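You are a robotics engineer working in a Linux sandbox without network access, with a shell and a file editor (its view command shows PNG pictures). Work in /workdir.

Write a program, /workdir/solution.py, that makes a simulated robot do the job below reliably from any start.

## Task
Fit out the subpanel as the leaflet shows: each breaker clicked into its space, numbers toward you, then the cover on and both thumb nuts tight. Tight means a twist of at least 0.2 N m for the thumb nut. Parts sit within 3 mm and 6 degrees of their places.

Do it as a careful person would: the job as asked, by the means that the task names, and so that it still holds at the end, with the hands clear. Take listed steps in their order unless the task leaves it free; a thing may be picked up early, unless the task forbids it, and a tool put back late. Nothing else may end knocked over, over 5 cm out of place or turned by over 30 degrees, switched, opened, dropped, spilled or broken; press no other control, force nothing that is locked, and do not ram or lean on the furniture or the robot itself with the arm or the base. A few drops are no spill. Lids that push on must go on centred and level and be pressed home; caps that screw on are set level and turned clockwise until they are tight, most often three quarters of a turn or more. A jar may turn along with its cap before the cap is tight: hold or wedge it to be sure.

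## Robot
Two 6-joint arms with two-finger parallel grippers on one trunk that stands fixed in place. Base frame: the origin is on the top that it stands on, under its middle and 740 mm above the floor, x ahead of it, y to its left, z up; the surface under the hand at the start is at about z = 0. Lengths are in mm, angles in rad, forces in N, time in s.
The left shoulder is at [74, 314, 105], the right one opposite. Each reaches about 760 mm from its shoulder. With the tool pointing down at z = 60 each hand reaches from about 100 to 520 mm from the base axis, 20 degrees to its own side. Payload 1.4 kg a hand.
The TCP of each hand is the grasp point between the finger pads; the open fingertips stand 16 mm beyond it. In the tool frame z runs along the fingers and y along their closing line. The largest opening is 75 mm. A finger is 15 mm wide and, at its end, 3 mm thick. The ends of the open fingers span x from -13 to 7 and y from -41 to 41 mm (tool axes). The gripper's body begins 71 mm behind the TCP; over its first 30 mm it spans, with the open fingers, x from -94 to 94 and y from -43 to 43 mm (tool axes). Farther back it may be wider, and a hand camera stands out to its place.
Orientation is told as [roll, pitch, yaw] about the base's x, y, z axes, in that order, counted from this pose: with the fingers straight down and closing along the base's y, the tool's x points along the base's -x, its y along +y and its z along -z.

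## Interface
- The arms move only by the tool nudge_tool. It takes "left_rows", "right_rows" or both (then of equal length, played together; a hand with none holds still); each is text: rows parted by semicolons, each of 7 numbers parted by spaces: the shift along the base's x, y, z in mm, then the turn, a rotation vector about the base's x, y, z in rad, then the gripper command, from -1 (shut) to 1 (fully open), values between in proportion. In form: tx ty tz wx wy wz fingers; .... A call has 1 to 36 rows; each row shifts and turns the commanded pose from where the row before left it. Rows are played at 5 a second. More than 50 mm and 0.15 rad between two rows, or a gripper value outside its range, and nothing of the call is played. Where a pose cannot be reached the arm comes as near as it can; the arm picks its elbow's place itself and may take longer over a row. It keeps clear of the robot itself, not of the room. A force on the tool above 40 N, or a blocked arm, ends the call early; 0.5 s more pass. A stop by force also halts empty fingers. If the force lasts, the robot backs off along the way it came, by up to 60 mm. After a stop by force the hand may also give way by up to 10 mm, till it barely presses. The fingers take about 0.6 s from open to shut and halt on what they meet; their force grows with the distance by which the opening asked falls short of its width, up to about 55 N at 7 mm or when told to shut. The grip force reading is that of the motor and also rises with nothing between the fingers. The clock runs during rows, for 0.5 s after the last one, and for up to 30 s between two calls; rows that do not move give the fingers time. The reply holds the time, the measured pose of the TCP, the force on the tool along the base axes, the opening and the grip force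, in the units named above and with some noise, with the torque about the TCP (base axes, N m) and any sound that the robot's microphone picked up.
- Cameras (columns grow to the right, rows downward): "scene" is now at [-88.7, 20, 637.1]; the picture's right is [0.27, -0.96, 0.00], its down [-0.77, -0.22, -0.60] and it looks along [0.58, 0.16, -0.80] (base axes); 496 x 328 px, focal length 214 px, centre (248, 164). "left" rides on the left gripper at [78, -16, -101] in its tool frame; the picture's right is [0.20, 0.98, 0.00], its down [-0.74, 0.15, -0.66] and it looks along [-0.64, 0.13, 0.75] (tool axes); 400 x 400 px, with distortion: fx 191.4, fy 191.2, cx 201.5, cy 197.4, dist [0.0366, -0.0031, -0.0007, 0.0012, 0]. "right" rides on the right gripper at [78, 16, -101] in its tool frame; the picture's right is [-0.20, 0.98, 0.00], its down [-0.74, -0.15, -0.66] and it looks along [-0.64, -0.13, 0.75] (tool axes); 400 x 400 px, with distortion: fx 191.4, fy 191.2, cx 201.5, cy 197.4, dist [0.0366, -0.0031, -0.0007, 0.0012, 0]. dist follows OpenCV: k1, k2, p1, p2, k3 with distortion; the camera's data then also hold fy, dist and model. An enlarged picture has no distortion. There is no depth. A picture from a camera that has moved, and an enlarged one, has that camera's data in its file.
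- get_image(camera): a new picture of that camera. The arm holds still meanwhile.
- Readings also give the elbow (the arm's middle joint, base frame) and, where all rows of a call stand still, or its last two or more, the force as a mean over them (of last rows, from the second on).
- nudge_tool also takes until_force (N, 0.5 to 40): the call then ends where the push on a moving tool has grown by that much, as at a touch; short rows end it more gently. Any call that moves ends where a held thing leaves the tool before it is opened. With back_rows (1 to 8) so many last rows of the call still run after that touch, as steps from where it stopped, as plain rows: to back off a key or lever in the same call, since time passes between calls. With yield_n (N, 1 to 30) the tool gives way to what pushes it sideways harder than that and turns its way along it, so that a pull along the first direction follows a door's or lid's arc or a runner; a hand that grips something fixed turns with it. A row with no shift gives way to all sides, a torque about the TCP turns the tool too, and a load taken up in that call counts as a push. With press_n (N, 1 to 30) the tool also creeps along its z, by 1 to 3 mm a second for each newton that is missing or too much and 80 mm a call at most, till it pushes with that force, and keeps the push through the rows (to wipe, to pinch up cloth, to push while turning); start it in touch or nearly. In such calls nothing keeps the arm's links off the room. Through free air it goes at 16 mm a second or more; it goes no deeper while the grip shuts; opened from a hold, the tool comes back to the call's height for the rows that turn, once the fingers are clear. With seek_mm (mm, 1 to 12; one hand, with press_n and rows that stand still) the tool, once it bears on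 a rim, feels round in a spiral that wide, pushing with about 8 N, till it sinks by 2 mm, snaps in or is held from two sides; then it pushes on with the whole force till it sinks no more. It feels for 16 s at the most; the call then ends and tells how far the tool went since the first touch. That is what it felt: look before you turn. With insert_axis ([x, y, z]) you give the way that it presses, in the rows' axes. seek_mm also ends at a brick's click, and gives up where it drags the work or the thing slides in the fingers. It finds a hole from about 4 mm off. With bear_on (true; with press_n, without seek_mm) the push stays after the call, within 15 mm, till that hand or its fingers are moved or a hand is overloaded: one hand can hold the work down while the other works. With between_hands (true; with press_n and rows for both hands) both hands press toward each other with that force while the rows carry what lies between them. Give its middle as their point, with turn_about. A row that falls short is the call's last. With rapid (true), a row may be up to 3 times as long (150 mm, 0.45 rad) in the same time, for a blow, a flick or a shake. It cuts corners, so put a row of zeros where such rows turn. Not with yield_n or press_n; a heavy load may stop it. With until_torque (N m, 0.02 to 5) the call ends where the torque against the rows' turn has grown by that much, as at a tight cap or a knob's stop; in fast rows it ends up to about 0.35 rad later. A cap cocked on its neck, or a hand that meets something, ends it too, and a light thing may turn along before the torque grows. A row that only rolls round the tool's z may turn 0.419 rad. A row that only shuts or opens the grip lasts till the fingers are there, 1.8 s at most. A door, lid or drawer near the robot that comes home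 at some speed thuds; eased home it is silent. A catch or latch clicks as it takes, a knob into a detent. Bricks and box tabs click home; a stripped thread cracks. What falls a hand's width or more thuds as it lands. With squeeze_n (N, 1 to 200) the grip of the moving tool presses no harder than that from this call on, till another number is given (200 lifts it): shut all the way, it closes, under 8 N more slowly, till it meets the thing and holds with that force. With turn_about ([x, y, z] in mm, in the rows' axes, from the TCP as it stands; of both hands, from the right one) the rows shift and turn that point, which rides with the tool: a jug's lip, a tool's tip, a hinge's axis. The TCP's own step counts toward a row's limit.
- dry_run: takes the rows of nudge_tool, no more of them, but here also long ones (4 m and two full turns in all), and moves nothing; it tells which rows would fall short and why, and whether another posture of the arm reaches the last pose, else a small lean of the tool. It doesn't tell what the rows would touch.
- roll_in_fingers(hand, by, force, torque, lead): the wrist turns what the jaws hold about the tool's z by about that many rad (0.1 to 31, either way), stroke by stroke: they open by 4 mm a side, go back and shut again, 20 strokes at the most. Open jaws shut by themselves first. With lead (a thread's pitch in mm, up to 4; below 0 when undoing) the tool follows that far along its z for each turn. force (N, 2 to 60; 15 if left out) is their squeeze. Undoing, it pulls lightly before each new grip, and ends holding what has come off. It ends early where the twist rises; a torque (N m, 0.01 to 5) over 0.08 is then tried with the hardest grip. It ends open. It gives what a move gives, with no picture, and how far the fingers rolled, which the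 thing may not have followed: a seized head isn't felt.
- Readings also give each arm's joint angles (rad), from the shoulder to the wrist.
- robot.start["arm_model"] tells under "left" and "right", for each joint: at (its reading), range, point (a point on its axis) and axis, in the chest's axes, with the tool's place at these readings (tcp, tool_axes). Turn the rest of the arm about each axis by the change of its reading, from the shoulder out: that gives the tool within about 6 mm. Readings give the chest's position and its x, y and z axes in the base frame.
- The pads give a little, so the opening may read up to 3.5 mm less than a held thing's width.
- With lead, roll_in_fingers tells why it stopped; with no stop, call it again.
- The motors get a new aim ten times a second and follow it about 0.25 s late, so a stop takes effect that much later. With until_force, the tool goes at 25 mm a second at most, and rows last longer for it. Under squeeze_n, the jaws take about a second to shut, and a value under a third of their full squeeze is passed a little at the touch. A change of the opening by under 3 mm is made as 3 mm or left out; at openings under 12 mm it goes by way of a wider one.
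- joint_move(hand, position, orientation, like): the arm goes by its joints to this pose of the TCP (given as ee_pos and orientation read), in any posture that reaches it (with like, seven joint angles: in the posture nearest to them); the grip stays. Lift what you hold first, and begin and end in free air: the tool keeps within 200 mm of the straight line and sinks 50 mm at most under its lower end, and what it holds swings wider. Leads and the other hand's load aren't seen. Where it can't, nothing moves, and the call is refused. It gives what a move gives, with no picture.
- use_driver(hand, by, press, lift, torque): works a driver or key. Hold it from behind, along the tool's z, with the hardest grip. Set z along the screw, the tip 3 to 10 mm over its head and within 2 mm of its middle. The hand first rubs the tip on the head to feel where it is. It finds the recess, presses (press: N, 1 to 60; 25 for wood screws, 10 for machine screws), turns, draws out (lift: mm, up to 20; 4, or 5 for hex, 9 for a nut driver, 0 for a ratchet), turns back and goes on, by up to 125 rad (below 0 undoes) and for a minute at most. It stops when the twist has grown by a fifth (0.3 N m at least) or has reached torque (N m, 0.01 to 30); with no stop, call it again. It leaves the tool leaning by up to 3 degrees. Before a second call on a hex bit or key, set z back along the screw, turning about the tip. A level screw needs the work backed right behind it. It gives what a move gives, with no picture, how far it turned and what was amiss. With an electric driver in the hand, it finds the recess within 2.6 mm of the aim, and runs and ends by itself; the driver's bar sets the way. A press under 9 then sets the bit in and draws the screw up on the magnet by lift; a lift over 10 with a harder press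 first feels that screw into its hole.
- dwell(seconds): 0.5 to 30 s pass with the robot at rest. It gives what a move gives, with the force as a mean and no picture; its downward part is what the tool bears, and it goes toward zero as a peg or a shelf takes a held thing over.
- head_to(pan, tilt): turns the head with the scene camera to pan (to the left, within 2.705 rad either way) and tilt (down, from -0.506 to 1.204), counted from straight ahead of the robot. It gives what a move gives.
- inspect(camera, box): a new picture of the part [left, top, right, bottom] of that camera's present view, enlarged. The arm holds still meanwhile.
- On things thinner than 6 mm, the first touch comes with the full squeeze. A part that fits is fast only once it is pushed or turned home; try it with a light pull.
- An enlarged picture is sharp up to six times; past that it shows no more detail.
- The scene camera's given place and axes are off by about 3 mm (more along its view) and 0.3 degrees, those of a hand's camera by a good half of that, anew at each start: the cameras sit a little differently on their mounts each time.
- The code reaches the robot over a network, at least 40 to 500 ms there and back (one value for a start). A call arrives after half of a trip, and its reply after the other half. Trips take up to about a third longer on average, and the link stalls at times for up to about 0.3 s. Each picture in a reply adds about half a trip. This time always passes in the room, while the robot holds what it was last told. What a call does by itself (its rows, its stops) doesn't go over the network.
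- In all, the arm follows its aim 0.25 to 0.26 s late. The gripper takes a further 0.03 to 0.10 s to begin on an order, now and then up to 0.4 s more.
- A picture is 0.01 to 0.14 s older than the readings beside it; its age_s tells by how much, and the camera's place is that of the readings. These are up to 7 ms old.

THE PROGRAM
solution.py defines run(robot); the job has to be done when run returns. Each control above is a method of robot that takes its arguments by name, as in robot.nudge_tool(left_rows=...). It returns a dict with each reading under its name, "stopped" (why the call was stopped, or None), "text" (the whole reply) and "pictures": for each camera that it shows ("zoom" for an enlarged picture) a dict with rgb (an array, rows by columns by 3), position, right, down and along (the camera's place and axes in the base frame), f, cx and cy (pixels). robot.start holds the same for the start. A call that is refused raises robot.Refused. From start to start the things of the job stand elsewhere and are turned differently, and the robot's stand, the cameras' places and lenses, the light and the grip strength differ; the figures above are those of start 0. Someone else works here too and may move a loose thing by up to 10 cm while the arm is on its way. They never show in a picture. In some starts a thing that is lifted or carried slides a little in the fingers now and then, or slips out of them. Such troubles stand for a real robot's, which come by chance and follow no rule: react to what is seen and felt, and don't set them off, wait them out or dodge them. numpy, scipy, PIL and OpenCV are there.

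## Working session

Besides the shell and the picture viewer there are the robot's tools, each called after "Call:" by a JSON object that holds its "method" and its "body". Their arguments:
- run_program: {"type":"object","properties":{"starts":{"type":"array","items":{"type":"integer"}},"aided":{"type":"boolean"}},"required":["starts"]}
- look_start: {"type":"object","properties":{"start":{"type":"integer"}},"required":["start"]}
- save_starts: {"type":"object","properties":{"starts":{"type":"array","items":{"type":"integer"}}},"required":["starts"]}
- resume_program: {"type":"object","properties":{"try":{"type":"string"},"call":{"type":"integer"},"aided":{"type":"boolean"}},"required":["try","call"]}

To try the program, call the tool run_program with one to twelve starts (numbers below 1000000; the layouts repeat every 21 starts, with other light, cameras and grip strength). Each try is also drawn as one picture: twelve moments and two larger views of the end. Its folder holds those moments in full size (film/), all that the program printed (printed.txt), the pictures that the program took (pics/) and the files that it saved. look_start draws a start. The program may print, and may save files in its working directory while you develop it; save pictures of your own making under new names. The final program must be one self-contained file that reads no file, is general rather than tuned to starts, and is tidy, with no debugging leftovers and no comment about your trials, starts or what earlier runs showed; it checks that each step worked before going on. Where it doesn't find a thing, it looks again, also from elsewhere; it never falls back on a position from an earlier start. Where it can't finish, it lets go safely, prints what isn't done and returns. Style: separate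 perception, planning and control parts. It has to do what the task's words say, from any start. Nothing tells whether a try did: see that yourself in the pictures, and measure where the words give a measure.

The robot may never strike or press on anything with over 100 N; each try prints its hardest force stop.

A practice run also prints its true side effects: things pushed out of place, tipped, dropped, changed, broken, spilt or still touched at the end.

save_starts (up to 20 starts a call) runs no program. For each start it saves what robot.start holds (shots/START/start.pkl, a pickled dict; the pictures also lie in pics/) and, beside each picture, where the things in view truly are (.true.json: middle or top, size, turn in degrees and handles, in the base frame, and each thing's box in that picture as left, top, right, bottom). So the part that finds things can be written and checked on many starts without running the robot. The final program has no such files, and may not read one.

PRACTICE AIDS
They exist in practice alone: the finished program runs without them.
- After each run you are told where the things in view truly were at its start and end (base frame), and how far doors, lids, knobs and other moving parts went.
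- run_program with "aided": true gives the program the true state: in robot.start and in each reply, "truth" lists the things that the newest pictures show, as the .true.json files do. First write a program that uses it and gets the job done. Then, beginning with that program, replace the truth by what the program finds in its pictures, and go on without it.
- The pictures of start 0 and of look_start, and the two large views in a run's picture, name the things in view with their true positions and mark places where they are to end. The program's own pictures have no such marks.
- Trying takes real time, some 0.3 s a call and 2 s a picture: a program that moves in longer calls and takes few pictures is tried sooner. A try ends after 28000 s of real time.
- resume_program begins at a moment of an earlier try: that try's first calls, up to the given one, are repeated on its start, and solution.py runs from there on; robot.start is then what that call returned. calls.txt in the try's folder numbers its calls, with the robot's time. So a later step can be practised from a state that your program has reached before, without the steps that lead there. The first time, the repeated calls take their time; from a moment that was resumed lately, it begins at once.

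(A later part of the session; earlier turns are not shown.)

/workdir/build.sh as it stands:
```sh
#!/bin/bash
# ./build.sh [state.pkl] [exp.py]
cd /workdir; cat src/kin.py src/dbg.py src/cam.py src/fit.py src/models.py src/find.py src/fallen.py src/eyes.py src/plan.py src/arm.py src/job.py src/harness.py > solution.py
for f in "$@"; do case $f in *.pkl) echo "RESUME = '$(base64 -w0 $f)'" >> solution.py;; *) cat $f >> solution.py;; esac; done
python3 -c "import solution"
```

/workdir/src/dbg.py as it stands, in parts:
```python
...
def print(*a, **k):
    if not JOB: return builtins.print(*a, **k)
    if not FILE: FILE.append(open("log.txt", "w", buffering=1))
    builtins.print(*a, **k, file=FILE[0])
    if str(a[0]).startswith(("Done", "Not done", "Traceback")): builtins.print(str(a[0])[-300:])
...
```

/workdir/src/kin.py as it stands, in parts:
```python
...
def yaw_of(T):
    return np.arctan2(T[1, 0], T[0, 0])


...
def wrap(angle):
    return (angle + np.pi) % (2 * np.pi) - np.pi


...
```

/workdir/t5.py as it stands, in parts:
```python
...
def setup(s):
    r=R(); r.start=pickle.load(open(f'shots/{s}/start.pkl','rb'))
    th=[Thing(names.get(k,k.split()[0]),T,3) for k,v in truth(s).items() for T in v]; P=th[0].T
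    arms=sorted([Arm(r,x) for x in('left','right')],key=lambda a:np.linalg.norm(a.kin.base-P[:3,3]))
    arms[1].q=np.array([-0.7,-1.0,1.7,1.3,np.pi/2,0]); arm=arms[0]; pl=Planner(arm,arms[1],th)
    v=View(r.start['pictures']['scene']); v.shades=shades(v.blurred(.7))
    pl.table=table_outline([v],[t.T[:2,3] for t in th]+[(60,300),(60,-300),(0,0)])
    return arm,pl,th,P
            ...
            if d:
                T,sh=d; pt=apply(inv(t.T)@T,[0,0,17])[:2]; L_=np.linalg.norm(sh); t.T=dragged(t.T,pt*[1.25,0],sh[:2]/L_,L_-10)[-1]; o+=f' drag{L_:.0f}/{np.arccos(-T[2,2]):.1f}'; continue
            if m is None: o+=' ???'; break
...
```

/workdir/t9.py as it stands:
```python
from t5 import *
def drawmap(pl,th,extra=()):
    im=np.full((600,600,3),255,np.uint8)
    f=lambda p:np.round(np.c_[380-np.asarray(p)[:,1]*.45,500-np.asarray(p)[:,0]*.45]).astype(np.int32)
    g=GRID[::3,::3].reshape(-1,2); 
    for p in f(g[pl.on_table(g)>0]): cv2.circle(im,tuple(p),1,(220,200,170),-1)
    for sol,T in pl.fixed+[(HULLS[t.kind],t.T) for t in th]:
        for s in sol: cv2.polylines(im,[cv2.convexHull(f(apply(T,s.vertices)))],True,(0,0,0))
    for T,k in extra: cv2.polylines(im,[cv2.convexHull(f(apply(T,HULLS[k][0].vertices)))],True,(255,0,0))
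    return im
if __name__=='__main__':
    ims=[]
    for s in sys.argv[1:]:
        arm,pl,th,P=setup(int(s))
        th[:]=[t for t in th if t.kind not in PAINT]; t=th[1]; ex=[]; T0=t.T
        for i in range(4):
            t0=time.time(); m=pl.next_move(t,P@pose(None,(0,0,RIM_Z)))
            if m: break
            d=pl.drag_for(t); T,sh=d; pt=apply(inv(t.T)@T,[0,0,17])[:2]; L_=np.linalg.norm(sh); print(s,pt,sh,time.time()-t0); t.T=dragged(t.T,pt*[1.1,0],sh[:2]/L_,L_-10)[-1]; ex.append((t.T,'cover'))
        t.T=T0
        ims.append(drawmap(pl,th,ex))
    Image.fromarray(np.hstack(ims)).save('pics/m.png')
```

View /workdir/pics/m.png

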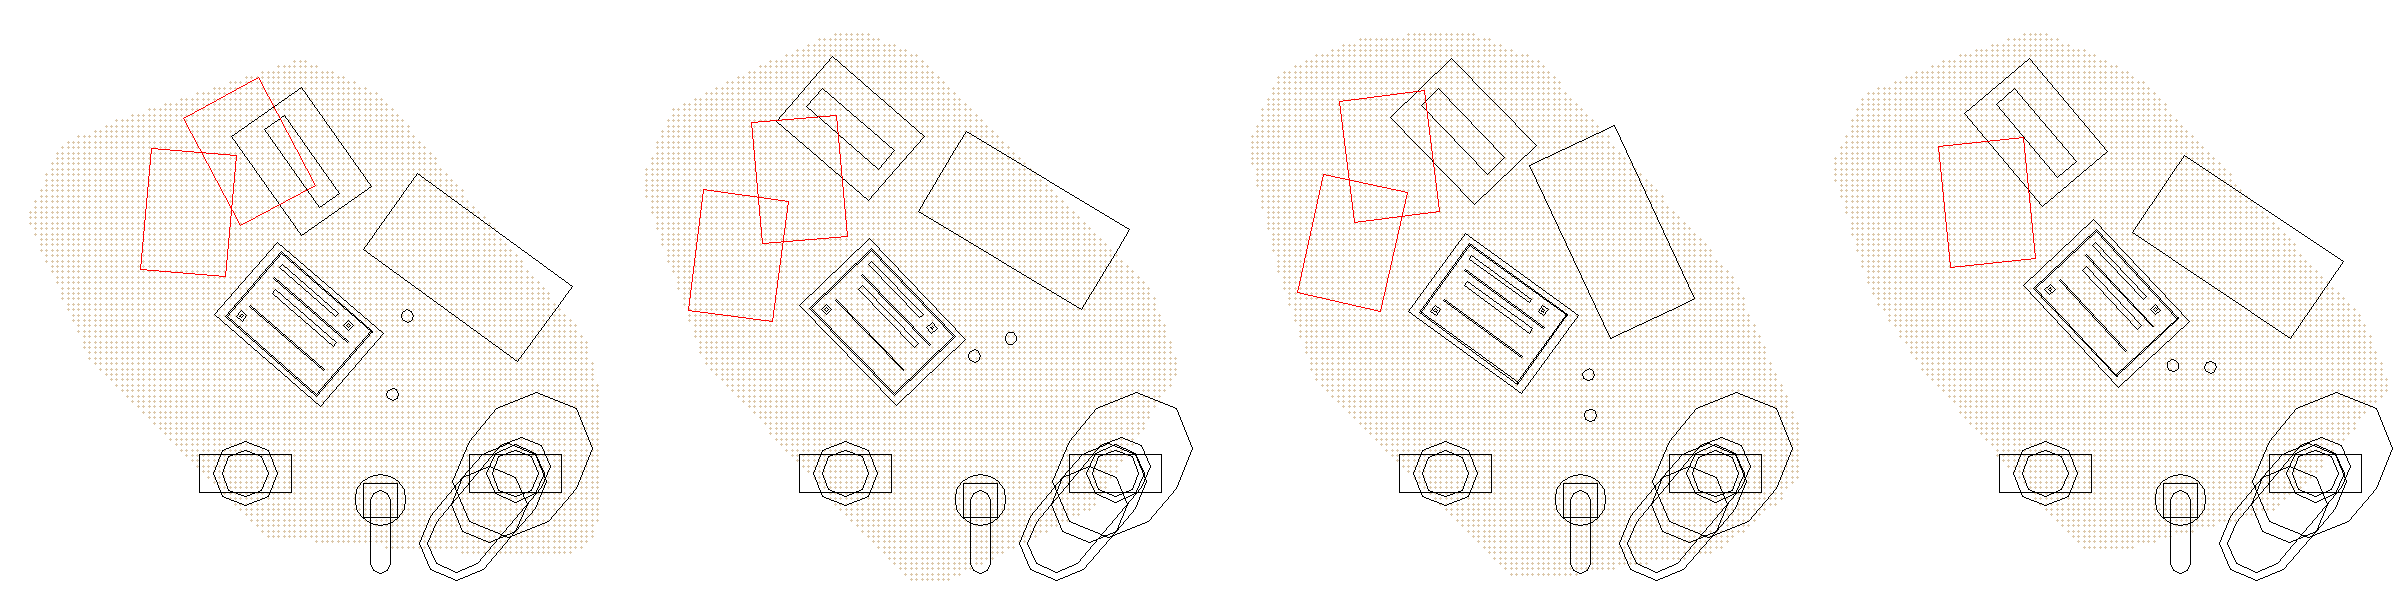

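```bash
cd /workdir && cat src/kin.py src/models.py
```

```text
import numpy as np
from scipy.spatial.transform import Rotation

UP = np.array([0.0, 0.0, 1.0])
TOOL_DOWN = np.diag([-1.0, 1.0, -1.0])


def rot(vector):
    return Rotation.from_rotvec(vector).as_matrix()


def rotvec(matrix):
    return Rotation.from_matrix(matrix).as_rotvec()


def pose(rotation=None, position=(0.0, 0.0, 0.0)):
    T = np.eye(4)
    if rotation is not None:
        T[:3, :3] = rotation
    T[:3, 3] = position
    return T


def inv(T):
    return pose(T[:3, :3].T, -T[:3, :3].T @ T[:3, 3])


def apply(T, points):
    return np.asarray(points, float) @ T[:3, :3].T + T[:3, 3]


def flat_pose(x, y, yaw, z=0.0):
    return pose(rot(UP * yaw), (x, y, z))


def yaw_of(T):
    return np.arctan2(T[1, 0], T[0, 0])


def level(T):
    return flat_pose(*T[:2, 3], yaw_of(T))


def wrap(angle):
    return (angle + np.pi) % (2 * np.pi) - np.pi


def in_parts(function, items, size):
    """A function of many items, worked out for so many at a time to spare memory."""
    return np.concatenate([function(items[first:first + size]) for first in range(0, len(items), size)])


class Kinematics:
    """Forward and inverse kinematics of one arm, as its motors read it."""

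    JOINTS = [0, 1, 3, 4, 5, 6]

    def __init__(self, model, chest):
        at = np.array(model["at"])[self.JOINTS]
        self.limits = np.array(model["range"])[self.JOINTS]
        self.points = np.array(model["point"])[self.JOINTS] + chest
        self.axes = np.array(model["axis"])[self.JOINTS]
        self.axes /= np.linalg.norm(self.axes, axis=1)[:, None]
        tool = Rotation.from_matrix(np.array(model["tool_axes"]).T).as_matrix()
        self.tool = pose(tool, np.array(model["tcp"]) + chest)
        self.points, self.axes, self.tool = self.chain(-at)
        self.base = self.points[0] * [1, 1, 0]
        self.signs = np.sign([self.axes[0, 2], self.axes[4, 0]])
        wrist = np.array([self.points[5, 0], self.points[4, 1], self.points[4, 2]])
        self.wrist = apply(inv(self.tool), wrist)
        self.shoulder = (self.points[1] - self.base)[[0, 2]]
        self.upper = self.points[2, 2] - self.points[1, 2]
        fore = self.points[3] - self.points[2]
        self.fore, self.fore_bend = np.hypot(fore[0], fore[2]), np.arctan2(fore[0], fore[2])
        self.neck = wrist[2] - self.points[3, 2]

    def links(self, q):
        """How far each link has been carried from its place at zero angles, for one or many sets of angles."""
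        q = np.asarray(q, float)
        R = rot((self.axes * q[..., None]).reshape(-1, 3)).reshape(*q.shape, 3, 3)
        T = np.zeros((*q.shape, 4, 4))
        T[..., :3, :3], T[..., 3, 3] = R, 1
        T[..., :3, 3] = self.points - (R @ self.points[..., None])[..., 0]
        for j in range(1, 6):
            T[..., j, :, :] = T[..., j - 1, :, :] @ T[..., j, :, :]
        return T

    def chain(self, q):
        """Points and axes of the joints, and the tool's pose, at the angles q."""
        T = self.links(q)
        points = (T[:, :3, :3] @ self.points[..., None])[..., 0] + T[:, :3, 3]
        return points, (T[:, :3, :3] @ self.axes[..., None])[..., 0], T[5] @ self.tool

    def forward(self, q):
        return self.links(q)[..., 5, :, :] @ self.tool

    def jacobian(self, q, point=None):
        """Shift of a point of the tool (mm, the TCP if none is given) and turn of the tool per joint angle."""
        points, axes, T = self.chain(q)
        return np.c_[np.cross(axes, (T[:3, 3] if point is None else point) - points), axes].T

    def inverse(self, T):
        """Elbow-up joint angles for a tool pose and their margin to the limits (below 0: out of reach)."""
        w = apply(T, self.wrist) - self.base
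        azimuth = np.arctan2(w[1], w[0])
        R = rot(-UP * azimuth) @ T[:3, :3]
        z = R[:, 2]
        pitch = np.arctan2(z[0], z[2]) % (2 * np.pi)
        reach = np.array([np.hypot(w[0], w[1]), w[2]]) - self.neck * np.array([np.sin(pitch), np.cos(pitch)])
        reach -= self.shoulder
        span = np.linalg.norm(reach)
        cosine = (span ** 2 - self.upper ** 2 - self.fore ** 2) / (2 * self.upper * self.fore)
        bend = np.arccos(np.clip(cosine, -1, 1))
        q2 = np.arctan2(*reach) - np.arctan2(self.fore * np.sin(bend), self.upper + self.fore * np.cos(bend))
        q3 = bend - self.fore_bend
        q5 = np.arccos(np.clip(self.signs[1] * z[1], -1, 1))
        rest = rot([-self.signs[1] * q5, 0, 0]) @ rot([0, -pitch, 0]) @ R @ self.tool[:3, :3].T
        q = np.array([self.signs[0] * azimuth, q2, q3, pitch - q2 - q3, q5, np.arctan2(rest[0, 2], rest[0, 0])])
        return q, min(self.margin(q), (self.upper + self.fore - span) / 30)

    def margin(self, q):
        return min((q - self.limits[:, 0]).min(), (self.limits[:, 1] - q).min())
WOOD, STEEL, BLACK, BRASS = (140, 100, 72), (155, 155, 158), (48, 46, 48), (185, 140, 45)
PAINT = {"red": (190, 45, 40), "green": (45, 125, 60), "blue": (45, 80, 165),
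         "yellow": (205, 165, 40), "white": (205, 200, 195)}
PITCH, SEAT_Z, RIM_Z, STUD_Z = 25.4, 26.0, 74.0, 90.0
SHOULDER_Z, BOSS_Z, FULL_GAP = 46.2, 62.4, 75.0
TIGHT_Z, THREAD_Z = 77.0, 83.0
STUDS = [(-108.0, -70.0), (85.0, 70.0)]
TURNS = np.arange(12) * np.pi / 6


def panel_solids():
    solids = [box((-155, 155), (-107, 107), (0, 18), (172, 142, 95)),
              box((-134, 134), (-94, 94), (18, 21), (100, 100, 104), False),
              box((-108, 108), (-39, 39), (21, 26), (58, 56, 58), False),
              box((-104.1, 104.1), (9, 27.2), (25.9, 26.4), (195, 105, 58)),
              box((-101.3, 101.3), (-66.9, -48.6), (21, 22.1), (170, 166, 162)),
              box((-115, 49.5), (66.1, 76.1), (21, 33.5), (175, 172, 172))]
    for s in (-1, 1):
        solids += [box((s * 134.7, s * 132.1), (-89, 89), (18, RIM_Z), STEEL),
                   box((-129, 129), (s * 94.8, s * 92.2), (18, RIM_Z), STEEL),
                   box((-108, 108), (s * 39, s * 41.9), (21, 36.8), BLACK, s < 0)]
        solids += [box((s * 128.5, s * 135), (t * 88.5, t * 95), (18, RIM_Z), None) for t in (-1, 1)]
    for x in (np.arange(8) - 3.5) * PITCH:
        solids.append(box((x - 0.6, x + 0.6), (12.1, 24.1), (26.4, 43), (150, 62, 32)))
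    for x in (np.arange(7) - 3) * PITCH:
        solids.append(box((x - 0.5, x + 0.5), (-66.8, -48.7), (22, 22.12), (115, 112, 110)))
    for x, y in STUDS:
        solids += [cylinder(x, y, 8.1, (21, 74.4), STEEL), cylinder(x, y, 2.8, (74.4, STUD_Z), (235, 232, 230), 8)]
    return solids


def breaker_solids(colour):
    extra = PITCH / 2 if colour == "green" else 0.0
    w = 12 + extra
    return [box((-w, w), (-38, 38), (0, SHOULDER_Z), BLACK),
            box((-w, w), (-22, 22), (SHOULDER_Z, BOSS_Z), PAINT[colour]),
            box((3.8 - w, w - 3.8), (-2.8, 18.3), (61, BOSS_Z + 0.1), BLACK),
            box((5 - w, w - 5), (-0.4, 7.9), (BOSS_Z, 71), BLACK)] + [
        cylinder(x, -30.2, 3.6, (SHOULDER_Z, 47), (170, 168, 168), 8) for x in sorted({extra, -extra})]


def cover_solids():
    solids = [box((-45, 85), (-82, -58), (2, 3.1), (205, 198, 188)), box((-45, 85), (-58, -42), (2, 3.1), (215, 130, 35))]
    for s in (-1, 1):
        solids += [box((-135, 135), (s * 23.6, s * 95), (0, 3), STEEL), box((s * 103.2, s * 135), (-23.7, 23.7), (0, 3), STEEL),
                   box((s * 103.2, s * 106.1), (-26.5, 26.5), (3, 20.8), STEEL),
                   box((-103.2, 103.2), (s * 23.6, s * 26.5), (3, 20.8), STEEL)]
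    return solids + [cylinder(x, y, 4.1, (2, 3.05), (70, 55, 45), 12) for x, y in STUDS]


def nut_solids():
    return [cylinder(0, 0, 12.5, (4.8, 16), BRASS, 24, True), cylinder(0, 0, 4.4, (15, 16.05), (60, 35, 15), 16, True),
            cylinder(0, 0, 7.1, (0, 4.8), BRASS, 16, True), cylinder(0, 0, 4.2, (-0.05, 1), (60, 35, 15), 16, True)]


def stud_solids():
    return [cylinder(0, 0, 3, (RIM_Z, STUD_Z - 1), STEEL, 16, True), cylinder(0, 0, 2.05, (RIM_Z, STUD_Z), (235,) * 3, 12, True)]


def leaflet_solids():
    return [Solid([(x, y + d, z) for x in (-211, 211) for y, z in ((-95, 0), (54, 265)) for d in (0, 2)], (170, 160, 145))]


def gripper_solids(gap):
    """What the gripper hides from its own camera, in the tool frame."""
    finger = [(-13, 0, 17), (4, 0, 17), (-13, 4, 17), (4, 4, 17), (-15, 0, 0), (9, 0, 0), (-15, 8, 0), (9, 8, 0),
              (-60, 0, -71), (25, 0, -71), (-60, 45, -71), (25, 45, -71)]
    return [Solid([(x, s * (gap / 2 + y), z) for x, y, z in finger], None) for s in (-1, 1)] + [
        box((-90, 10), (-94, 94), (-130, -68), None)]


TABLE = [box((-1500, 1500), (-1500, 1500), (-50, 0), WOOD, False)]
SOLIDS = {"panel": panel_solids(), "cover": cover_solids(), "nut": nut_solids(), "leaflet": leaflet_solids(),
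          **{colour: breaker_solids(colour) for colour in PAINT}}


CORNERS = {kind: np.concatenate([solid.vertices for solid in solids]) for kind, solids in SOLIDS.items()}
MIDDLES = {kind: (corners.min(0) + corners.max(0)) / 2 for kind, corners in CORNERS.items()}


def rest_poses(kind):
    """The ways in which a thing can lie on the table, upright first."""
    turns = []
    if kind in PAINT:
        turns = [rot(np.pi / 2 * np.array(axis)) for axis in ([0, 1, 0], [0, -1, 0], [1, 0, 0], [-1, 0, 0])]
    elif kind == "nut":
        turns = [rot([0, -np.pi / 2, 0]) @ rot(UP * turn) for turn in TURNS] + [rot([np.pi, 0, 0])]
    return [np.eye(4)] + [pose(R, -R @ MIDDLES[kind] * [1, 1, 0] - UP * (CORNERS[kind] @ R[2]).min()) for R in turns]


RESTS = {kind: rest_poses(kind) for kind in SOLIDS}


def rest_of(kind, T):
    return max(RESTS[kind], key=lambda rest: rest[2, :3] @ T[2, :3])


def rested(kind, T):
    """The nearest pose in which the thing rests on the table."""
    rest = rest_of(kind, T)
    return flat_pose(*apply(T, MIDDLES[kind])[:2], yaw_of(T @ inv(rest))) @ rest


def settled(kind, T):
    """The pose at rest on the table if the thing is nearly in it, else the pose itself."""
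    rest = rested(kind, T)
    tilt, height = np.arccos(min(rest[2, :3] @ T[2, :3], 1)), (apply(T, MIDDLES[kind]) - apply(rest, MIDDLES[kind]))[2]
    return rest if height < 5 and tilt < {"cover": 0.06, "nut": 0.3}.get(kind, 0.15) else T


def upright(T):
    return T[2, 2] > 0.9


def capsule(a, b, radius):
    corners = np.array([(x, y, z) for x in (-1, 0, 1) for y in (-1, 0, 1) for z in (-1, 0, 1) if x or y or z])
    return Solid(np.concatenate([end + radius * unit(corners) for end in (a, b)]), None)


MAST = [cylinder(2, 0, 56, (0, 25), None), box((-38, 38), (-38, 38), (0, 110), None),
        capsule(np.array([0.0, 0, 90]), np.array([-140.0, 0, 500]), 22)]
FOOT = [box((-42, 42), (-103, 103), (0, 22), None), cylinder(0, 0, 50, (0, 150), None, 8)]
```

```bash
cd /workdir && sed -i 's/pt\*\[1.25,0\]/pt*[1.1,0]/' t5.py && (python3 t5.py 0 1 2 3 4 5 6 7 8 9 > t5a.txt & python3 t5.py 10 11 12 13 14 15 17 18 19 > t5b.txt; wait; cat t5a.txt t5b.txt)
```

```text
0 20s gre A0.2|red A0.2|blu A-0.5 A0.2|whi A0.2|red A0.4|yel B1.0 A0.2|blu A0.5 A0.2|cov drag230/0.8 A0.4|nut A0.2|nut A0.2
1 25s gre A0.2|red A0.1|blu A0.8 A0.2|whi B0.6 A0.2|red A0.2|yel A1.0 A0.2|blu B0.6 A0.2|cov drag230/1.0 A0.7 A0.2|nut A0.2|nut A0.2
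2 24s gre A0.2 A0.2|red A-0.0|blu A0.2|whi A0.4|red A0.2|yel B1.0 A0.2|blu A1.0 A0.2|cov drag230/0.7 A0.5 A0.4|nut A0.2|nut A0.2
3 16s gre A-0.1|red A0.2|blu B1.0s0.2 A0.2|whi A0.3|red A0.2|yel A1.1 A0.2|blu A0.4|cov drag230/0.8 A0.5 A0.2|nut A0.2|nut B0.5 A0.2
4 20s gre A0.2|red A0.2|blu B0.2 A0.2|whi A0.3|red B0.9 A0.2|yel ! ???|blu B0.9 A0.2|cov drag230/0.9 drag230/0.6 A0.5 A0.2|nut A0.2|nut A0.2
5 15s gre A0.2|red A0.2|blu A0.3 A0.2|whi A-0.1|red A0.2|yel B0.9 A0.2|blu A0.4|cov drag230/0.7 A0.6 A0.2|nut A0.2|nut B0.4
6 21s gre A-0.0 A0.2|red A-0.1|blu A0.1|whi A0.2|red A0.4|yel B1.1s0.7 A0.2|blu A0.7 A0.2|cov drag230/0.9 A0.7 A0.2|nut A0.2|nut A0.2
7 27s gre A0.5 A-0.0|red A0.2|blu A0.2|whi A0.4|red A0.3|yel A0.9 A0.2|blu A1.0 A0.2|cov drag230/0.8 A0.7 A0.2|nut B0.2|nut A0.2
8 3s gre A0.2|red A0.2|blu A-0.1|whi A0.5 A0.2|red A0.2|yel A0.9 A0.2|blu A0.9 A0.2|cov drag230/0.9 A0.6 A0.4|nut B0.2|nut A0.2
9 4s gre A0.4 A0.2|red A0.2|blu A0.3 A-0.0|whi B0.5 A0.2|red A0.3|yel A1.0 A0.2|blu A0.8 A0.2|cov drag230/0.9 A0.6 A0.2|nut A0.2|nut A0.2
10 23s gre B0.2 A0.2|red A0.2|blu B-0.1 A-0.1|whi A0.2|red A0.2|yel B0.9 A0.2|blu A0.7 A0.2|cov drag190/0.5 A0.3|nut B0.2|nut A0.2
11 22s gre A0.2|red A0.2|blu A-0.0|whi A0.6 A0.2|red A0.2|yel A0.8 A0.2|blu A1.0 A0.2|cov drag230/0.9 A0.6 A0.2|nut A0.2|nut A0.2
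12 16s gre B-0.0 A0.2|red A0.2|blu A0.2|whi A0.4|red A0.2|yel A1.0 A0.2|blu A0.7 A0.2|cov drag210/0.5 A0.4|nut A-0.1|nut A0.2
13 11s gre A0.2|red A0.3 A0.2|blu B0.2 A0.1|whi A0.2|red A0.4|yel A0.5 A0.2|blu A0.7 A0.2|cov drag230/0.8 A0.4|nut A0.2|nut A0.2
14 13s gre A0.2|red A0.2|blu A-0.1|whi A0.3|red A0.2|yel A0.9 A0.2|blu A0.6 A0.2|cov drag210/0.5 A0.4|nut A0.2|nut A0.2
15 19s gre A0.2|red A0.2|blu A0.2|whi A0.2|red A0.3|yel A0.8 A0.2|blu A0.8 A0.2|cov drag230/0.7 A0.7 A0.3|nut A0.2|nut A0.2
17 2s gre A0.3|red A0.2|blu A0.2|whi A0.2|red A0.2|yel A0.2|blu B1.1s0.2 A0.2|cov A-0.0|nut B0.3|nut B-0.3 A0.2
18 34s gre B0.2 A-0.1|red A0.2|blu A0.6 A0.2|whi A0.5 A0.2|red A0.2|yel B1.0 A0.2|blu A0.6 A0.2|cov drag130/0.7 drag230/0.7 A0.6 A0.2|nut A0.2|nut A0.3
19 28s gre A0.2|red A0.2|blu A0.2|whi A0.2|red B0.6 A0.2|yel blu:A0.9 B1.1s0.7 A0.3|blu A0.2|cov drag230/0.9 drag230/0.5 A0.5 A0.2|nut A0.2|nut A0.2
```

```bash
cd /workdir && cat > t23.py <<'E'
from t9 import *
arm,pl,th,P=setup(4)
im=drawmap(pl,th); Image.fromarray(im).resize((1200,1200),Image.LANCZOS).save('pics/m.png')
for s in [4,6,19,3,1,2,17]:
    arm,pl,th,P=setup(s)
    for t in th:
        if t.kind in ('yellow','blue'):
            d=t.T[:2,3]-arm.kin.base[:2]
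            if np.linalg.norm(d)>640: print(s,t.kind,np.linalg.norm(d).round(),'y-axis vs radial',np.degrees(wrap(yaw_of(t.T)+np.pi/2-np.arctan2(d[1],d[0]))).round())
print(arm.kin.upper,arm.kin.fore,arm.kin.neck,arm.kin.wrist,arm.kin.shoulder,arm.camera[:3,3])
E
python3 t23.py
```

```text
4 yellow 762.0 y-axis vs radial -58.0
6 yellow 723.0 y-axis vs radial -49.0
19 blue 646.0 y-axis vs radial -70.0
19 yellow 692.0 y-axis vs radial -66.0
3 yellow 681.0 y-axis vs radial -61.0
1 yellow 676.0 y-axis vs radial -71.0
2 blue 665.0 y-axis vs radial -72.0
2 yellow 643.0 y-axis vs radial -43.0
17 blue 685.0 y-axis vs radial 39.0
264.04489435008884 252.26418500002583 74.04254068552507 [ -44.     0.  -166.3] [ 20.  105.1] [  77.8   15.3 -101.5]
```

View /workdir/pics/m.png

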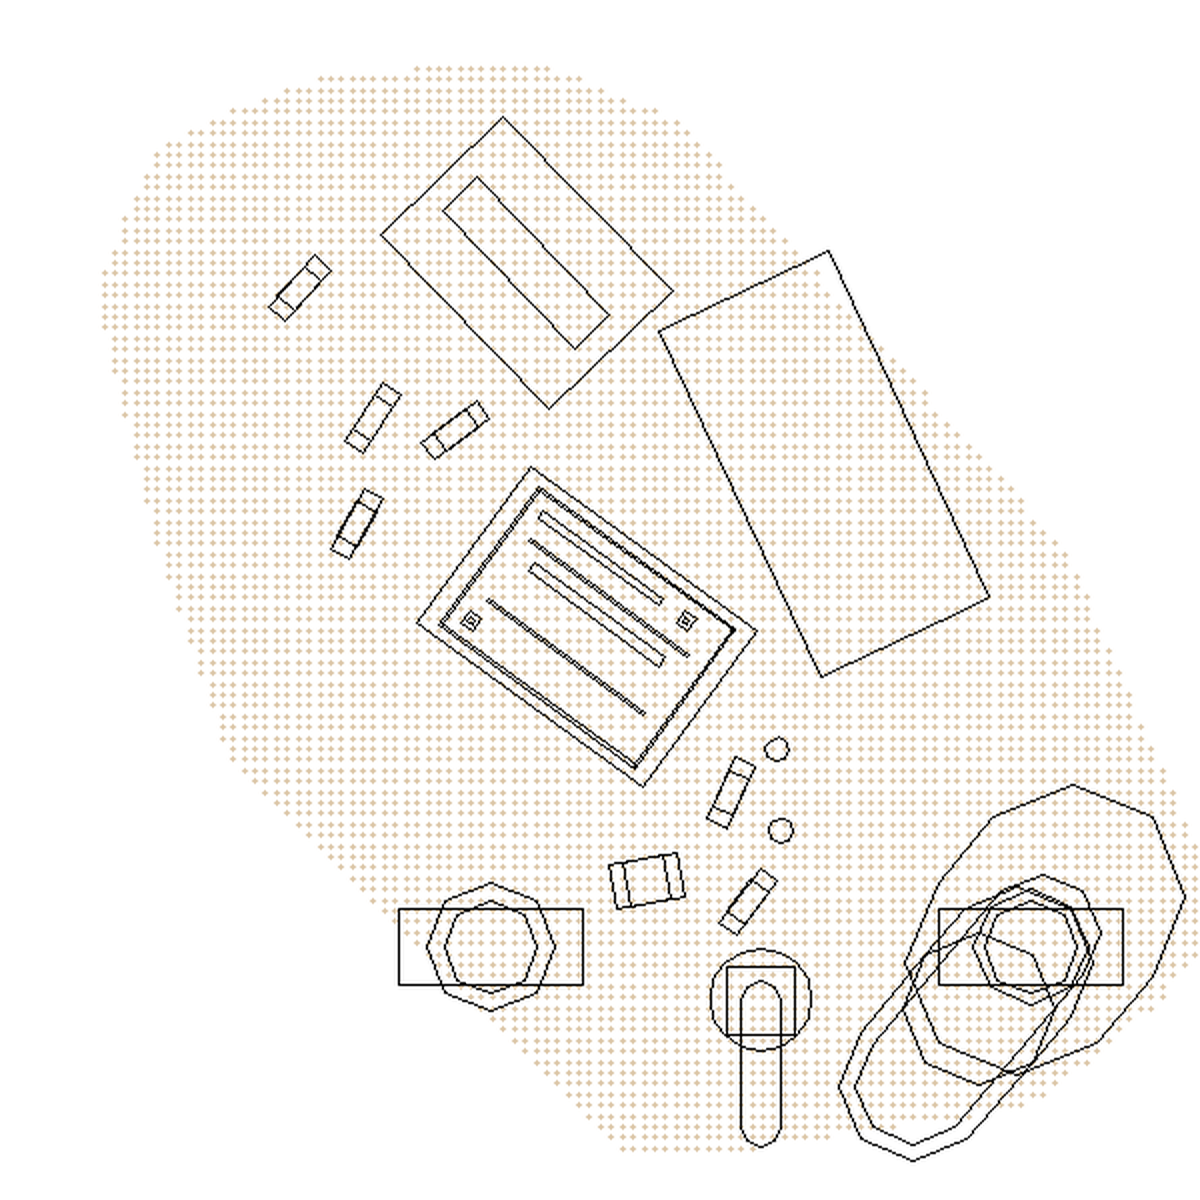

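```bash
cd /workdir && ./build.sh
```

```text
(no output)
```

Call:
{"method": "run_program", "body": {"starts": [65,74,75,81,83,77,73,66,72,80,69,82]}}

```text
start 65: the simulator could not run this start; take another

start 74: the program ran to its end; ended at 1405 s after 722 calls; force stops 0; side effects: none; picture: runs/033_start74/film.png
truly, at the start (base frame, mm): kitchen subpanel middle [360.0, 270.0, 45.0], turned -140.0 degrees; panel cover middle [784.0, 344.0, 11.0], turned -149.0 degrees; green double breaker middle [149.0, 0.0, 36.0], turned -140.0 degrees; red breaker middle [489.0, 481.0, 36.0], turned -142.0 degrees; blue breaker middle [85.0, -84.0, 36.0], turned -148.0 degrees; white breaker middle [590.0, 499.0, 36.0], turned -131.0 degrees; red breaker middle [250.0, 106.0, 36.0], turned -136.0 degrees; yellow breaker middle [602.0, 623.0, 36.0], turned -159.0 degrees; blue breaker middle [683.0, 534.0, 36.0], turned -160.0 degrees; thumb nut middle [195.0, 84.0, 8.0], turned -161.0 degrees; thumb nut middle [233.0, 50.0, 8.0], turned -119.0 degrees; subpanel leaflet middle [503.0, -38.0, 133.0], turned -155.0 degrees
truly, at the end (base frame, mm): kitchen subpanel middle [360.0, 270.0, 45.0], turned -140.0 degrees; panel cover middle [360.0, 271.0, 85.0], turned -140.0 degrees; green double breaker middle [419.0, 319.0, 62.0], turned -140.0 degrees; red breaker middle [331.0, 246.0, 62.0], turned -139.0 degrees; blue breaker middle [370.0, 278.0, 62.0], turned -140.0 degrees; white breaker middle [350.0, 262.0, 62.0], turned -140.0 degrees; red breaker middle [389.0, 295.0, 62.0], turned -139.0 degrees; yellow breaker middle [311.0, 230.0, 62.0], turned -140.0 degrees; blue breaker middle [292.0, 214.0, 62.0], turned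 -140.0 degrees; thumb nut middle [398.0, 393.0, 85.0], turned 76.0 degrees; thumb nut middle [339.0, 162.0, 85.0], turned 67.0 degrees; subpanel leaflet middle [503.0, -38.0, 133.0], turned -155.0 degrees
Done.

start 75: the program ran to its end; ended at 1587 s after 740 calls; force stops 0; side effects: none; picture: runs/033_start75/film.png
truly, at the start (base frame, mm): kitchen subpanel middle [364.0, 277.0, 45.0], turned -143.0 degrees; panel cover middle [661.0, 458.0, 11.0], turned -134.0 degrees; green double breaker middle [2.0, 188.0, 36.0], turned -125.0 degrees; red breaker middle [416.0, 510.0, 36.0], turned -140.0 degrees; blue breaker middle [137.0, -31.0, 36.0], turned -141.0 degrees; white breaker middle [460.0, 595.0, 36.0], turned -102.0 degrees; red breaker middle [185.0, 168.0, 36.0], turned -131.0 degrees; yellow breaker middle [590.0, 713.0, 36.0], turned -151.0 degrees; blue breaker middle [507.0, 680.0, 36.0], turned -125.0 degrees; thumb nut middle [265.0, 63.0, 8.0], turned -161.0 degrees; thumb nut middle [43.0, 89.0, 8.0], turned -142.0 degrees; subpanel leaflet middle [534.0, 25.0, 133.0], turned -122.0 degrees
truly, at the end (base frame, mm): kitchen subpanel middle [364.0, 277.0, 45.0], turned -143.0 degrees; panel cover middle [364.0, 277.0, 85.0], turned -144.0 degrees; green double breaker middle [425.0, 323.0, 62.0], turned -144.0 degrees; red breaker middle [334.0, 254.0, 62.0], turned -144.0 degrees; blue breaker middle [374.0, 285.0, 62.0], turned -143.0 degrees; white breaker middle [354.0, 270.0, 62.0], turned -143.0 degrees; red breaker middle [395.0, 300.0, 62.0], turned -143.0 degrees; yellow breaker middle [313.0, 239.0, 62.0], turned -143.0 degrees; blue breaker middle [293.0, 224.0, 62.0], turned -143.0 degrees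; thumb nut middle [338.0, 170.0, 85.0], turned 7.0 degrees; thumb nut middle [409.0, 398.0, 85.0], turned -98.0 degrees; subpanel leaflet middle [534.0, 25.0, 133.0], turned -122.0 degrees
Done.

start 81: the program ran to its end; ended at 1600 s after 766 calls; force stops 0; side effects: none; picture: runs/033_start81/film.png
truly, at the start (base frame, mm): kitchen subpanel middle [392.0, 181.0, 45.0], turned -131.0 degrees; panel cover middle [753.0, 175.0, 11.0], turned -145.0 degrees; green double breaker middle [111.0, 18.0, 36.0], turned -126.0 degrees; red breaker middle [489.0, 428.0, 36.0], turned -175.0 degrees; blue breaker middle [163.0, -200.0, 36.0], turned -118.0 degrees; white breaker middle [587.0, 396.0, 36.0], turned -142.0 degrees; red breaker middle [173.0, 85.0, 36.0], turned -163.0 degrees; yellow breaker middle [628.0, 557.0, 36.0], turned -111.0 degrees; blue breaker middle [562.0, 511.0, 36.0], turned -127.0 degrees; thumb nut middle [410.0, -60.0, 8.0], turned -174.0 degrees; thumb nut middle [236.0, -27.0, 8.0], turned -134.0 degrees; subpanel leaflet middle [512.0, -190.0, 133.0], turned -126.0 degrees
truly, at the end (base frame, mm): kitchen subpanel middle [392.0, 181.0, 45.0], turned -131.0 degrees; panel cover middle [391.0, 181.0, 84.0], turned -132.0 degrees; green double breaker middle [442.0, 238.0, 62.0], turned -132.0 degrees; red breaker middle [367.0, 152.0, 62.0], turned -131.0 degrees; blue breaker middle [400.0, 191.0, 62.0], turned -131.0 degrees; white breaker middle [384.0, 172.0, 62.0], turned -132.0 degrees; red breaker middle [417.0, 210.0, 62.0], turned -131.0 degrees; yellow breaker middle [350.0, 133.0, 62.0], turned -131.0 degrees; blue breaker middle [333.0, 114.0, 62.0], turned -132.0 degrees; thumb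 nut middle [388.0, 71.0, 85.0], turned -64.0 degrees; thumb nut middle [411.0, 308.0, 85.0], turned 100.0 degrees; subpanel leaflet middle [512.0, -190.0, 133.0], turned -126.0 degrees
Done.

start 83: the program ran to its end; ended at 1482 s after 751 calls; force stops 0; side effects: none; picture: runs/033_start83/film.png
truly, at the start (base frame, mm): kitchen subpanel middle [426.0, 127.0, 45.0], turned -146.0 degrees; panel cover middle [784.0, 257.0, 11.0], turned -150.0 degrees; green double breaker middle [84.0, 84.0, 36.0], turned -138.0 degrees; red breaker middle [560.0, 310.0, 36.0], turned -112.0 degrees; blue breaker middle [90.0, -153.0, 36.0], turned -168.0 degrees; white breaker middle [478.0, 450.0, 36.0], turned -148.0 degrees; red breaker middle [145.0, 135.0, 36.0], turned -173.0 degrees; yellow breaker middle [629.0, 585.0, 36.0], turned -165.0 degrees; blue breaker middle [684.0, 461.0, 36.0], turned -160.0 degrees; thumb nut middle [200.0, 9.0, 8.0], turned -162.0 degrees; thumb nut middle [253.0, -60.0, 8.0], turned -130.0 degrees; subpanel leaflet middle [508.0, -201.0, 133.0], turned -124.0 degrees
truly, at the end (base frame, mm): kitchen subpanel middle [426.0, 127.0, 45.0], turned -146.0 degrees; panel cover middle [426.0, 127.0, 85.0], turned -146.0 degrees; green double breaker middle [489.0, 170.0, 62.0], turned -145.0 degrees; red breaker middle [394.0, 106.0, 62.0], turned -146.0 degrees; blue breaker middle [436.0, 134.0, 62.0], turned -146.0 degrees; white breaker middle [415.0, 120.0, 62.0], turned -146.0 degrees; red breaker middle [457.0, 149.0, 62.0], turned -146.0 degrees; yellow breaker middle [373.0, 91.0, 62.0], turned -146.0 degrees; blue breaker middle [352.0, 76.0, 62.0], turned -146.0 degrees; thumb nut middle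 [476.0, 246.0, 85.0], turned 1.0 degrees; thumb nut middle [395.0, 21.0, 85.0], turned 23.0 degrees; subpanel leaflet middle [508.0, -201.0, 133.0], turned -124.0 degrees
Done.

start 77: the program ran to its end; ended at 1237 s after 606 calls; force stops 0; side effects: none; picture: runs/033_start77/film.png
truly, at the start (base frame, mm): kitchen subpanel middle [345.0, -168.0, 45.0], turned -97.0 degrees; panel cover middle [482.0, 184.0, 11.0], turned -80.0 degrees; green double breaker middle [253.0, -450.0, 36.0], turned -115.0 degrees; red breaker middle [163.0, -3.0, 36.0], turned -95.0 degrees; blue breaker middle [249.0, -590.0, 36.0], turned -115.0 degrees; white breaker middle [247.0, 148.0, 36.0], turned -55.0 degrees; red breaker middle [255.0, -376.0, 36.0], turned -102.0 degrees; yellow breaker middle [170.0, 287.0, 36.0], turned -56.0 degrees; blue breaker middle [232.0, 225.0, 36.0], turned -88.0 degrees; thumb nut middle [503.0, -296.0, 8.0], turned -112.0 degrees; thumb nut middle [358.0, -408.0, 8.0], turned -79.0 degrees; subpanel leaflet middle [658.0, -355.0, 133.0], turned -98.0 degrees
truly, at the end (base frame, mm): kitchen subpanel middle [345.0, -168.0, 45.0], turned -97.0 degrees; panel cover middle [345.0, -169.0, 84.0], turned -97.0 degrees; green double breaker middle [355.0, -93.0, 62.0], turned -97.0 degrees; red breaker middle [341.0, -206.0, 62.0], turned -97.0 degrees; blue breaker middle [347.0, -156.0, 62.0], turned -97.0 degrees; white breaker middle [344.0, -181.0, 62.0], turned -96.0 degrees; red breaker middle [350.0, -130.0, 62.0], turned -97.0 degrees; yellow breaker middle [337.0, -231.0, 62.0], turned -97.0 degrees; blue breaker middle [334.0, -256.0, 62.0], turned -97.0 degrees; thumb nut middle [404.0,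 -261.0, 85.0], turned 38.0 degrees; thumb nut middle [289.0, -52.0, 85.0], turned 142.0 degrees; subpanel leaflet middle [658.0, -355.0, 133.0], turned -98.0 degrees
Done.

start 73: the program ran to its end; ended at 1367 s after 708 calls; force stops 0; side effects: none; picture: runs/033_start73/film.png
truly, at the start (base frame, mm): kitchen subpanel middle [319.0, 245.0, 45.0], turned -140.0 degrees; panel cover middle [688.0, 349.0, 11.0], turned -146.0 degrees; green double breaker middle [19.0, 127.0, 36.0], turned -120.0 degrees; red breaker middle [468.0, 393.0, 36.0], turned -110.0 degrees; blue breaker middle [92.0, -62.0, 36.0], turned -140.0 degrees; white breaker middle [406.0, 511.0, 36.0], turned -136.0 degrees; red breaker middle [147.0, 79.0, 36.0], turned -154.0 degrees; yellow breaker middle [544.0, 669.0, 36.0], turned -94.0 degrees; blue breaker middle [607.0, 531.0, 36.0], turned -171.0 degrees; thumb nut middle [212.0, 16.0, 8.0], turned -114.0 degrees; thumb nut middle [179.0, -48.0, 8.0], turned -134.0 degrees; subpanel leaflet middle [454.0, 8.0, 133.0], turned -137.0 degrees
truly, at the end (base frame, mm): kitchen subpanel middle [319.0, 245.0, 45.0], turned -140.0 degrees; panel cover middle [319.0, 247.0, 84.0], turned -140.0 degrees; green double breaker middle [378.0, 293.0, 62.0], turned -141.0 degrees; red breaker middle [290.0, 220.0, 62.0], turned -140.0 degrees; blue breaker middle [329.0, 253.0, 62.0], turned -140.0 degrees; white breaker middle [309.0, 237.0, 62.0], turned -140.0 degrees; red breaker middle [348.0, 269.0, 62.0], turned -139.0 degrees; yellow breaker middle [270.0, 204.0, 62.0], turned -140.0 degrees; blue breaker middle [251.0, 188.0, 62.0], turned -140.0 degrees; thumb nut middle [357.0, 368.0, 85.0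], turned 10.0 degrees; thumb nut middle [298.0, 137.0, 85.0], turned 55.0 degrees; subpanel leaflet middle [454.0, 8.0, 133.0], turned -137.0 degrees
Done.

start 66: the program ran to its end; ended at 1262 s after 685 calls; force stops 0; side effects: none; picture: runs/033_start66/film.png
truly, at the start (base frame, mm): kitchen subpanel middle [387.0, 176.0, 45.0], turned -134.0 degrees; panel cover middle [768.0, 300.0, 11.0], turned -147.0 degrees; green double breaker middle [139.0, -22.0, 36.0], turned -102.0 degrees; red breaker middle [460.0, 398.0, 36.0], turned -115.0 degrees; blue breaker middle [118.0, -188.0, 36.0], turned -166.0 degrees; white breaker middle [544.0, 341.0, 36.0], turned -114.0 degrees; red breaker middle [162.0, 100.0, 36.0], turned -138.0 degrees; yellow breaker middle [697.0, 540.0, 36.0], turned -130.0 degrees; blue breaker middle [556.0, 422.0, 36.0], turned -129.0 degrees; thumb nut middle [435.0, -98.0, 8.0], turned -147.0 degrees; thumb nut middle [334.0, -69.0, 8.0], turned -133.0 degrees; subpanel leaflet middle [587.0, -182.0, 133.0], turned -134.0 degrees
truly, at the end (base frame, mm): kitchen subpanel middle [387.0, 177.0, 45.0], turned -134.0 degrees; panel cover middle [385.0, 177.0, 84.0], turned -134.0 degrees; green double breaker middle [440.0, 231.0, 62.0], turned -135.0 degrees; red breaker middle [360.0, 149.0, 62.0], turned -135.0 degrees; blue breaker middle [395.0, 186.0, 62.0], turned -134.0 degrees; white breaker middle [378.0, 168.0, 62.0], turned -134.0 degrees; red breaker middle [413.0, 204.0, 62.0], turned -135.0 degrees; yellow breaker middle [342.0, 131.0, 62.0], turned -134.0 degrees; blue breaker middle [324.0, 113.0, 62.0], turned -134.0 degrees; thumb nut middle [377.0, 67.0, 85.0], turned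 47.0 degrees; thumb nut middle [412.0, 303.0, 85.0], turned 88.0 degrees; subpanel leaflet middle [587.0, -182.0, 133.0], turned -134.0 degrees
Done.

start 72: the program ran to its end; ended at 1630 s after 741 calls; force stops 0; side effects: none; picture: runs/033_start72/film.png
truly, at the start (base frame, mm): kitchen subpanel middle [404.0, 246.0, 45.0], turned -134.0 degrees; panel cover middle [773.0, 384.0, 11.0], turned -144.0 degrees; green double breaker middle [80.0, 77.0, 36.0], turned -120.0 degrees; red breaker middle [537.0, 428.0, 36.0], turned -126.0 degrees; blue breaker middle [134.0, -23.0, 36.0], turned -115.0 degrees; white breaker middle [523.0, 544.0, 36.0], turned -102.0 degrees; red breaker middle [219.0, 109.0, 36.0], turned -135.0 degrees; yellow breaker middle [678.0, 590.0, 36.0], turned -147.0 degrees; blue breaker middle [626.0, 558.0, 36.0], turned -150.0 degrees; thumb nut middle [213.0, 47.0, 8.0], turned -172.0 degrees; thumb nut middle [297.0, 55.0, 8.0], turned -166.0 degrees; subpanel leaflet middle [530.0, -41.0, 133.0], turned -142.0 degrees
truly, at the end (base frame, mm): kitchen subpanel middle [403.0, 247.0, 45.0], turned -134.0 degrees; panel cover middle [404.0, 247.0, 85.0], turned -134.0 degrees; green double breaker middle [456.0, 302.0, 62.0], turned -134.0 degrees; red breaker middle [377.0, 219.0, 62.0], turned -133.0 degrees; blue breaker middle [412.0, 256.0, 62.0], turned -133.0 degrees; white breaker middle [394.0, 237.0, 62.0], turned -132.0 degrees; red breaker middle [430.0, 274.0, 62.0], turned -133.0 degrees; yellow breaker middle [359.0, 201.0, 62.0], turned -133.0 degrees; blue breaker middle [342.0, 182.0, 62.0], turned -135.0 degrees; thumb nut middle [427.0, 373.0, 85.0], turned 33.0 degrees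; thumb nut middle [395.0, 137.0, 85.0], turned 26.0 degrees; subpanel leaflet middle [530.0, -41.0, 133.0], turned -142.0 degrees
Done.

start 80: the program ran to its end; ended at 1194 s after 587 calls; force stops 0; side effects: none; picture: runs/033_start80/film.png
truly, at the start (base frame, mm): kitchen subpanel middle [379.0, -281.0, 45.0], turned -45.0 degrees; panel cover middle [311.0, 127.0, 11.0], turned -38.0 degrees; green double breaker middle [503.0, -521.0, 36.0], turned -36.0 degrees; red breaker middle [155.0, -176.0, 36.0], turned -50.0 degrees; blue breaker middle [729.0, -447.0, 36.0], turned -63.0 degrees; white breaker middle [165.0, -49.0, 36.0], turned -45.0 degrees; red breaker middle [495.0, -425.0, 36.0], turned -44.0 degrees; yellow breaker middle [67.0, -120.0, 36.0], turned -23.0 degrees; blue breaker middle [126.0, 34.0, 36.0], turned -15.0 degrees; thumb nut middle [586.0, -283.0, 8.0], turned -11.0 degrees; thumb nut middle [540.0, -445.0, 8.0], turned -15.0 degrees; subpanel leaflet middle [671.0, -58.0, 133.0], turned -39.0 degrees
truly, at the end (base frame, mm): kitchen subpanel middle [379.0, -281.0, 45.0], turned -45.0 degrees; panel cover middle [378.0, -281.0, 85.0], turned -45.0 degrees; green double breaker middle [325.0, -227.0, 62.0], turned -44.0 degrees; red breaker middle [352.0, -254.0, 62.0], turned -45.0 degrees; blue breaker middle [442.0, -344.0, 62.0], turned -45.0 degrees; white breaker middle [388.0, -290.0, 62.0], turned -45.0 degrees; red breaker middle [406.0, -308.0, 62.0], turned -45.0 degrees; yellow breaker middle [424.0, -326.0, 62.0], turned -45.0 degrees; blue breaker middle [370.0, -272.0, 62.0], turned -45.0 degrees; thumb nut middle [489.0, -291.0, 85.0], turned 84.0 degrees; thumb nut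 middle [253.0, -255.0, 85.0], turned 53.0 degrees; subpanel leaflet middle [671.0, -58.0, 133.0], turned -39.0 degrees
Done.

start 69: the program ran to its end; ended at 1684 s after 859 calls; force stops 0; side effects: sub breaker on the floor; picture: runs/033_start69/film.png
truly, at the start (base frame, mm): kitchen subpanel middle [438.0, 165.0, 45.0], turned -137.0 degrees; panel cover middle [817.0, 321.0, 11.0], turned -140.0 degrees; green double breaker middle [94.0, 44.0, 36.0], turned -141.0 degrees; red breaker middle [570.0, 363.0, 36.0], turned -139.0 degrees; blue breaker middle [122.0, -64.0, 36.0], turned -124.0 degrees; white breaker middle [472.0, 463.0, 36.0], turned -157.0 degrees; red breaker middle [179.0, 109.0, 36.0], turned -108.0 degrees; yellow breaker middle [740.0, 546.0, 36.0], turned -119.0 degrees; blue breaker middle [638.0, 457.0, 36.0], turned -149.0 degrees; thumb nut middle [300.0, 17.0, 8.0], turned -118.0 degrees; thumb nut middle [296.0, -67.0, 8.0], turned -137.0 degrees; subpanel leaflet middle [558.0, -124.0, 133.0], turned -124.0 degrees
truly, at the end (base frame, mm): kitchen subpanel middle [438.0, 165.0, 45.0], turned -137.0 degrees; panel cover middle [817.0, 321.0, 11.0], turned -140.0 degrees; green double breaker middle [494.0, 217.0, 62.0], turned -137.0 degrees; red breaker middle [410.0, 139.0, 62.0], turned -137.0 degrees; blue breaker middle [447.0, 174.0, 62.0], turned -137.0 degrees; white breaker middle [429.0, 157.0, 62.0], turned -136.0 degrees; red breaker middle [466.0, 191.0, 62.0], turned -137.0 degrees; blue breaker middle [638.0, 457.0, 36.0], turned -149.0 degrees; thumb nut middle [300.0, 17.0, 8.0], turned -118.0 degrees; thumb nut middle [296.0, -67.0, 8.0], turned -137.0 degrees; subpanel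 leaflet middle [558.0, -124.0, 133.0], turned -124.0 degrees
Not done: the yellow breaker in space 7, the blue breaker in space 8, the cover, the first thumb nut, the second thumb nut.

start 82: the program ran to its end; ended at 623 s after 379 calls; force stops 0; side effects: none; picture: runs/033_start82/film.png
truly, at the start (base frame, mm): kitchen subpanel middle [396.0, 217.0, 45.0], turned -136.0 degrees; panel cover middle [826.0, 289.0, 11.0], turned -131.0 degrees; green double breaker middle [162.0, 46.0, 36.0], turned -138.0 degrees; red breaker middle [623.0, 339.0, 36.0], turned -102.0 degrees; blue breaker middle [119.0, -16.0, 36.0], turned -159.0 degrees; white breaker middle [478.0, 423.0, 36.0], turned -105.0 degrees; red breaker middle [254.0, 61.0, 36.0], turned -116.0 degrees; yellow breaker middle [713.0, 528.0, 36.0], turned -137.0 degrees; blue breaker middle [684.0, 466.0, 36.0], turned -145.0 degrees; thumb nut middle [360.0, -67.0, 8.0], turned -113.0 degrees; thumb nut middle [321.0, 13.0, 8.0], turned -130.0 degrees; subpanel leaflet middle [617.0, -93.0, 133.0], turned -121.0 degrees
truly, at the end (base frame, mm): kitchen subpanel middle [396.0, 217.0, 45.0], turned -136.0 degrees; panel cover middle [826.0, 289.0, 11.0], turned -131.0 degrees; green double breaker middle [451.0, 270.0, 62.0], turned -136.0 degrees; red breaker middle [368.0, 191.0, 62.0], turned -136.0 degrees; blue breaker middle [405.0, 226.0, 62.0], turned -136.0 degrees; white breaker middle [387.0, 209.0, 62.0], turned -137.0 degrees; red breaker middle [423.0, 244.0, 62.0], turned -136.0 degrees; yellow breaker middle [742.0, 550.0, 12.0], turned 69.0 degrees; thumb nut middle [360.0, -67.0, 8.0], turned -113.0 degrees; thumb nut middle [321.0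, 13.0, 8.0], turned -130.0 degrees
Not done: the yellow breaker in space 7, the blue breaker in space 8, the cover, the first thumb nut, the second thumb nut.
```

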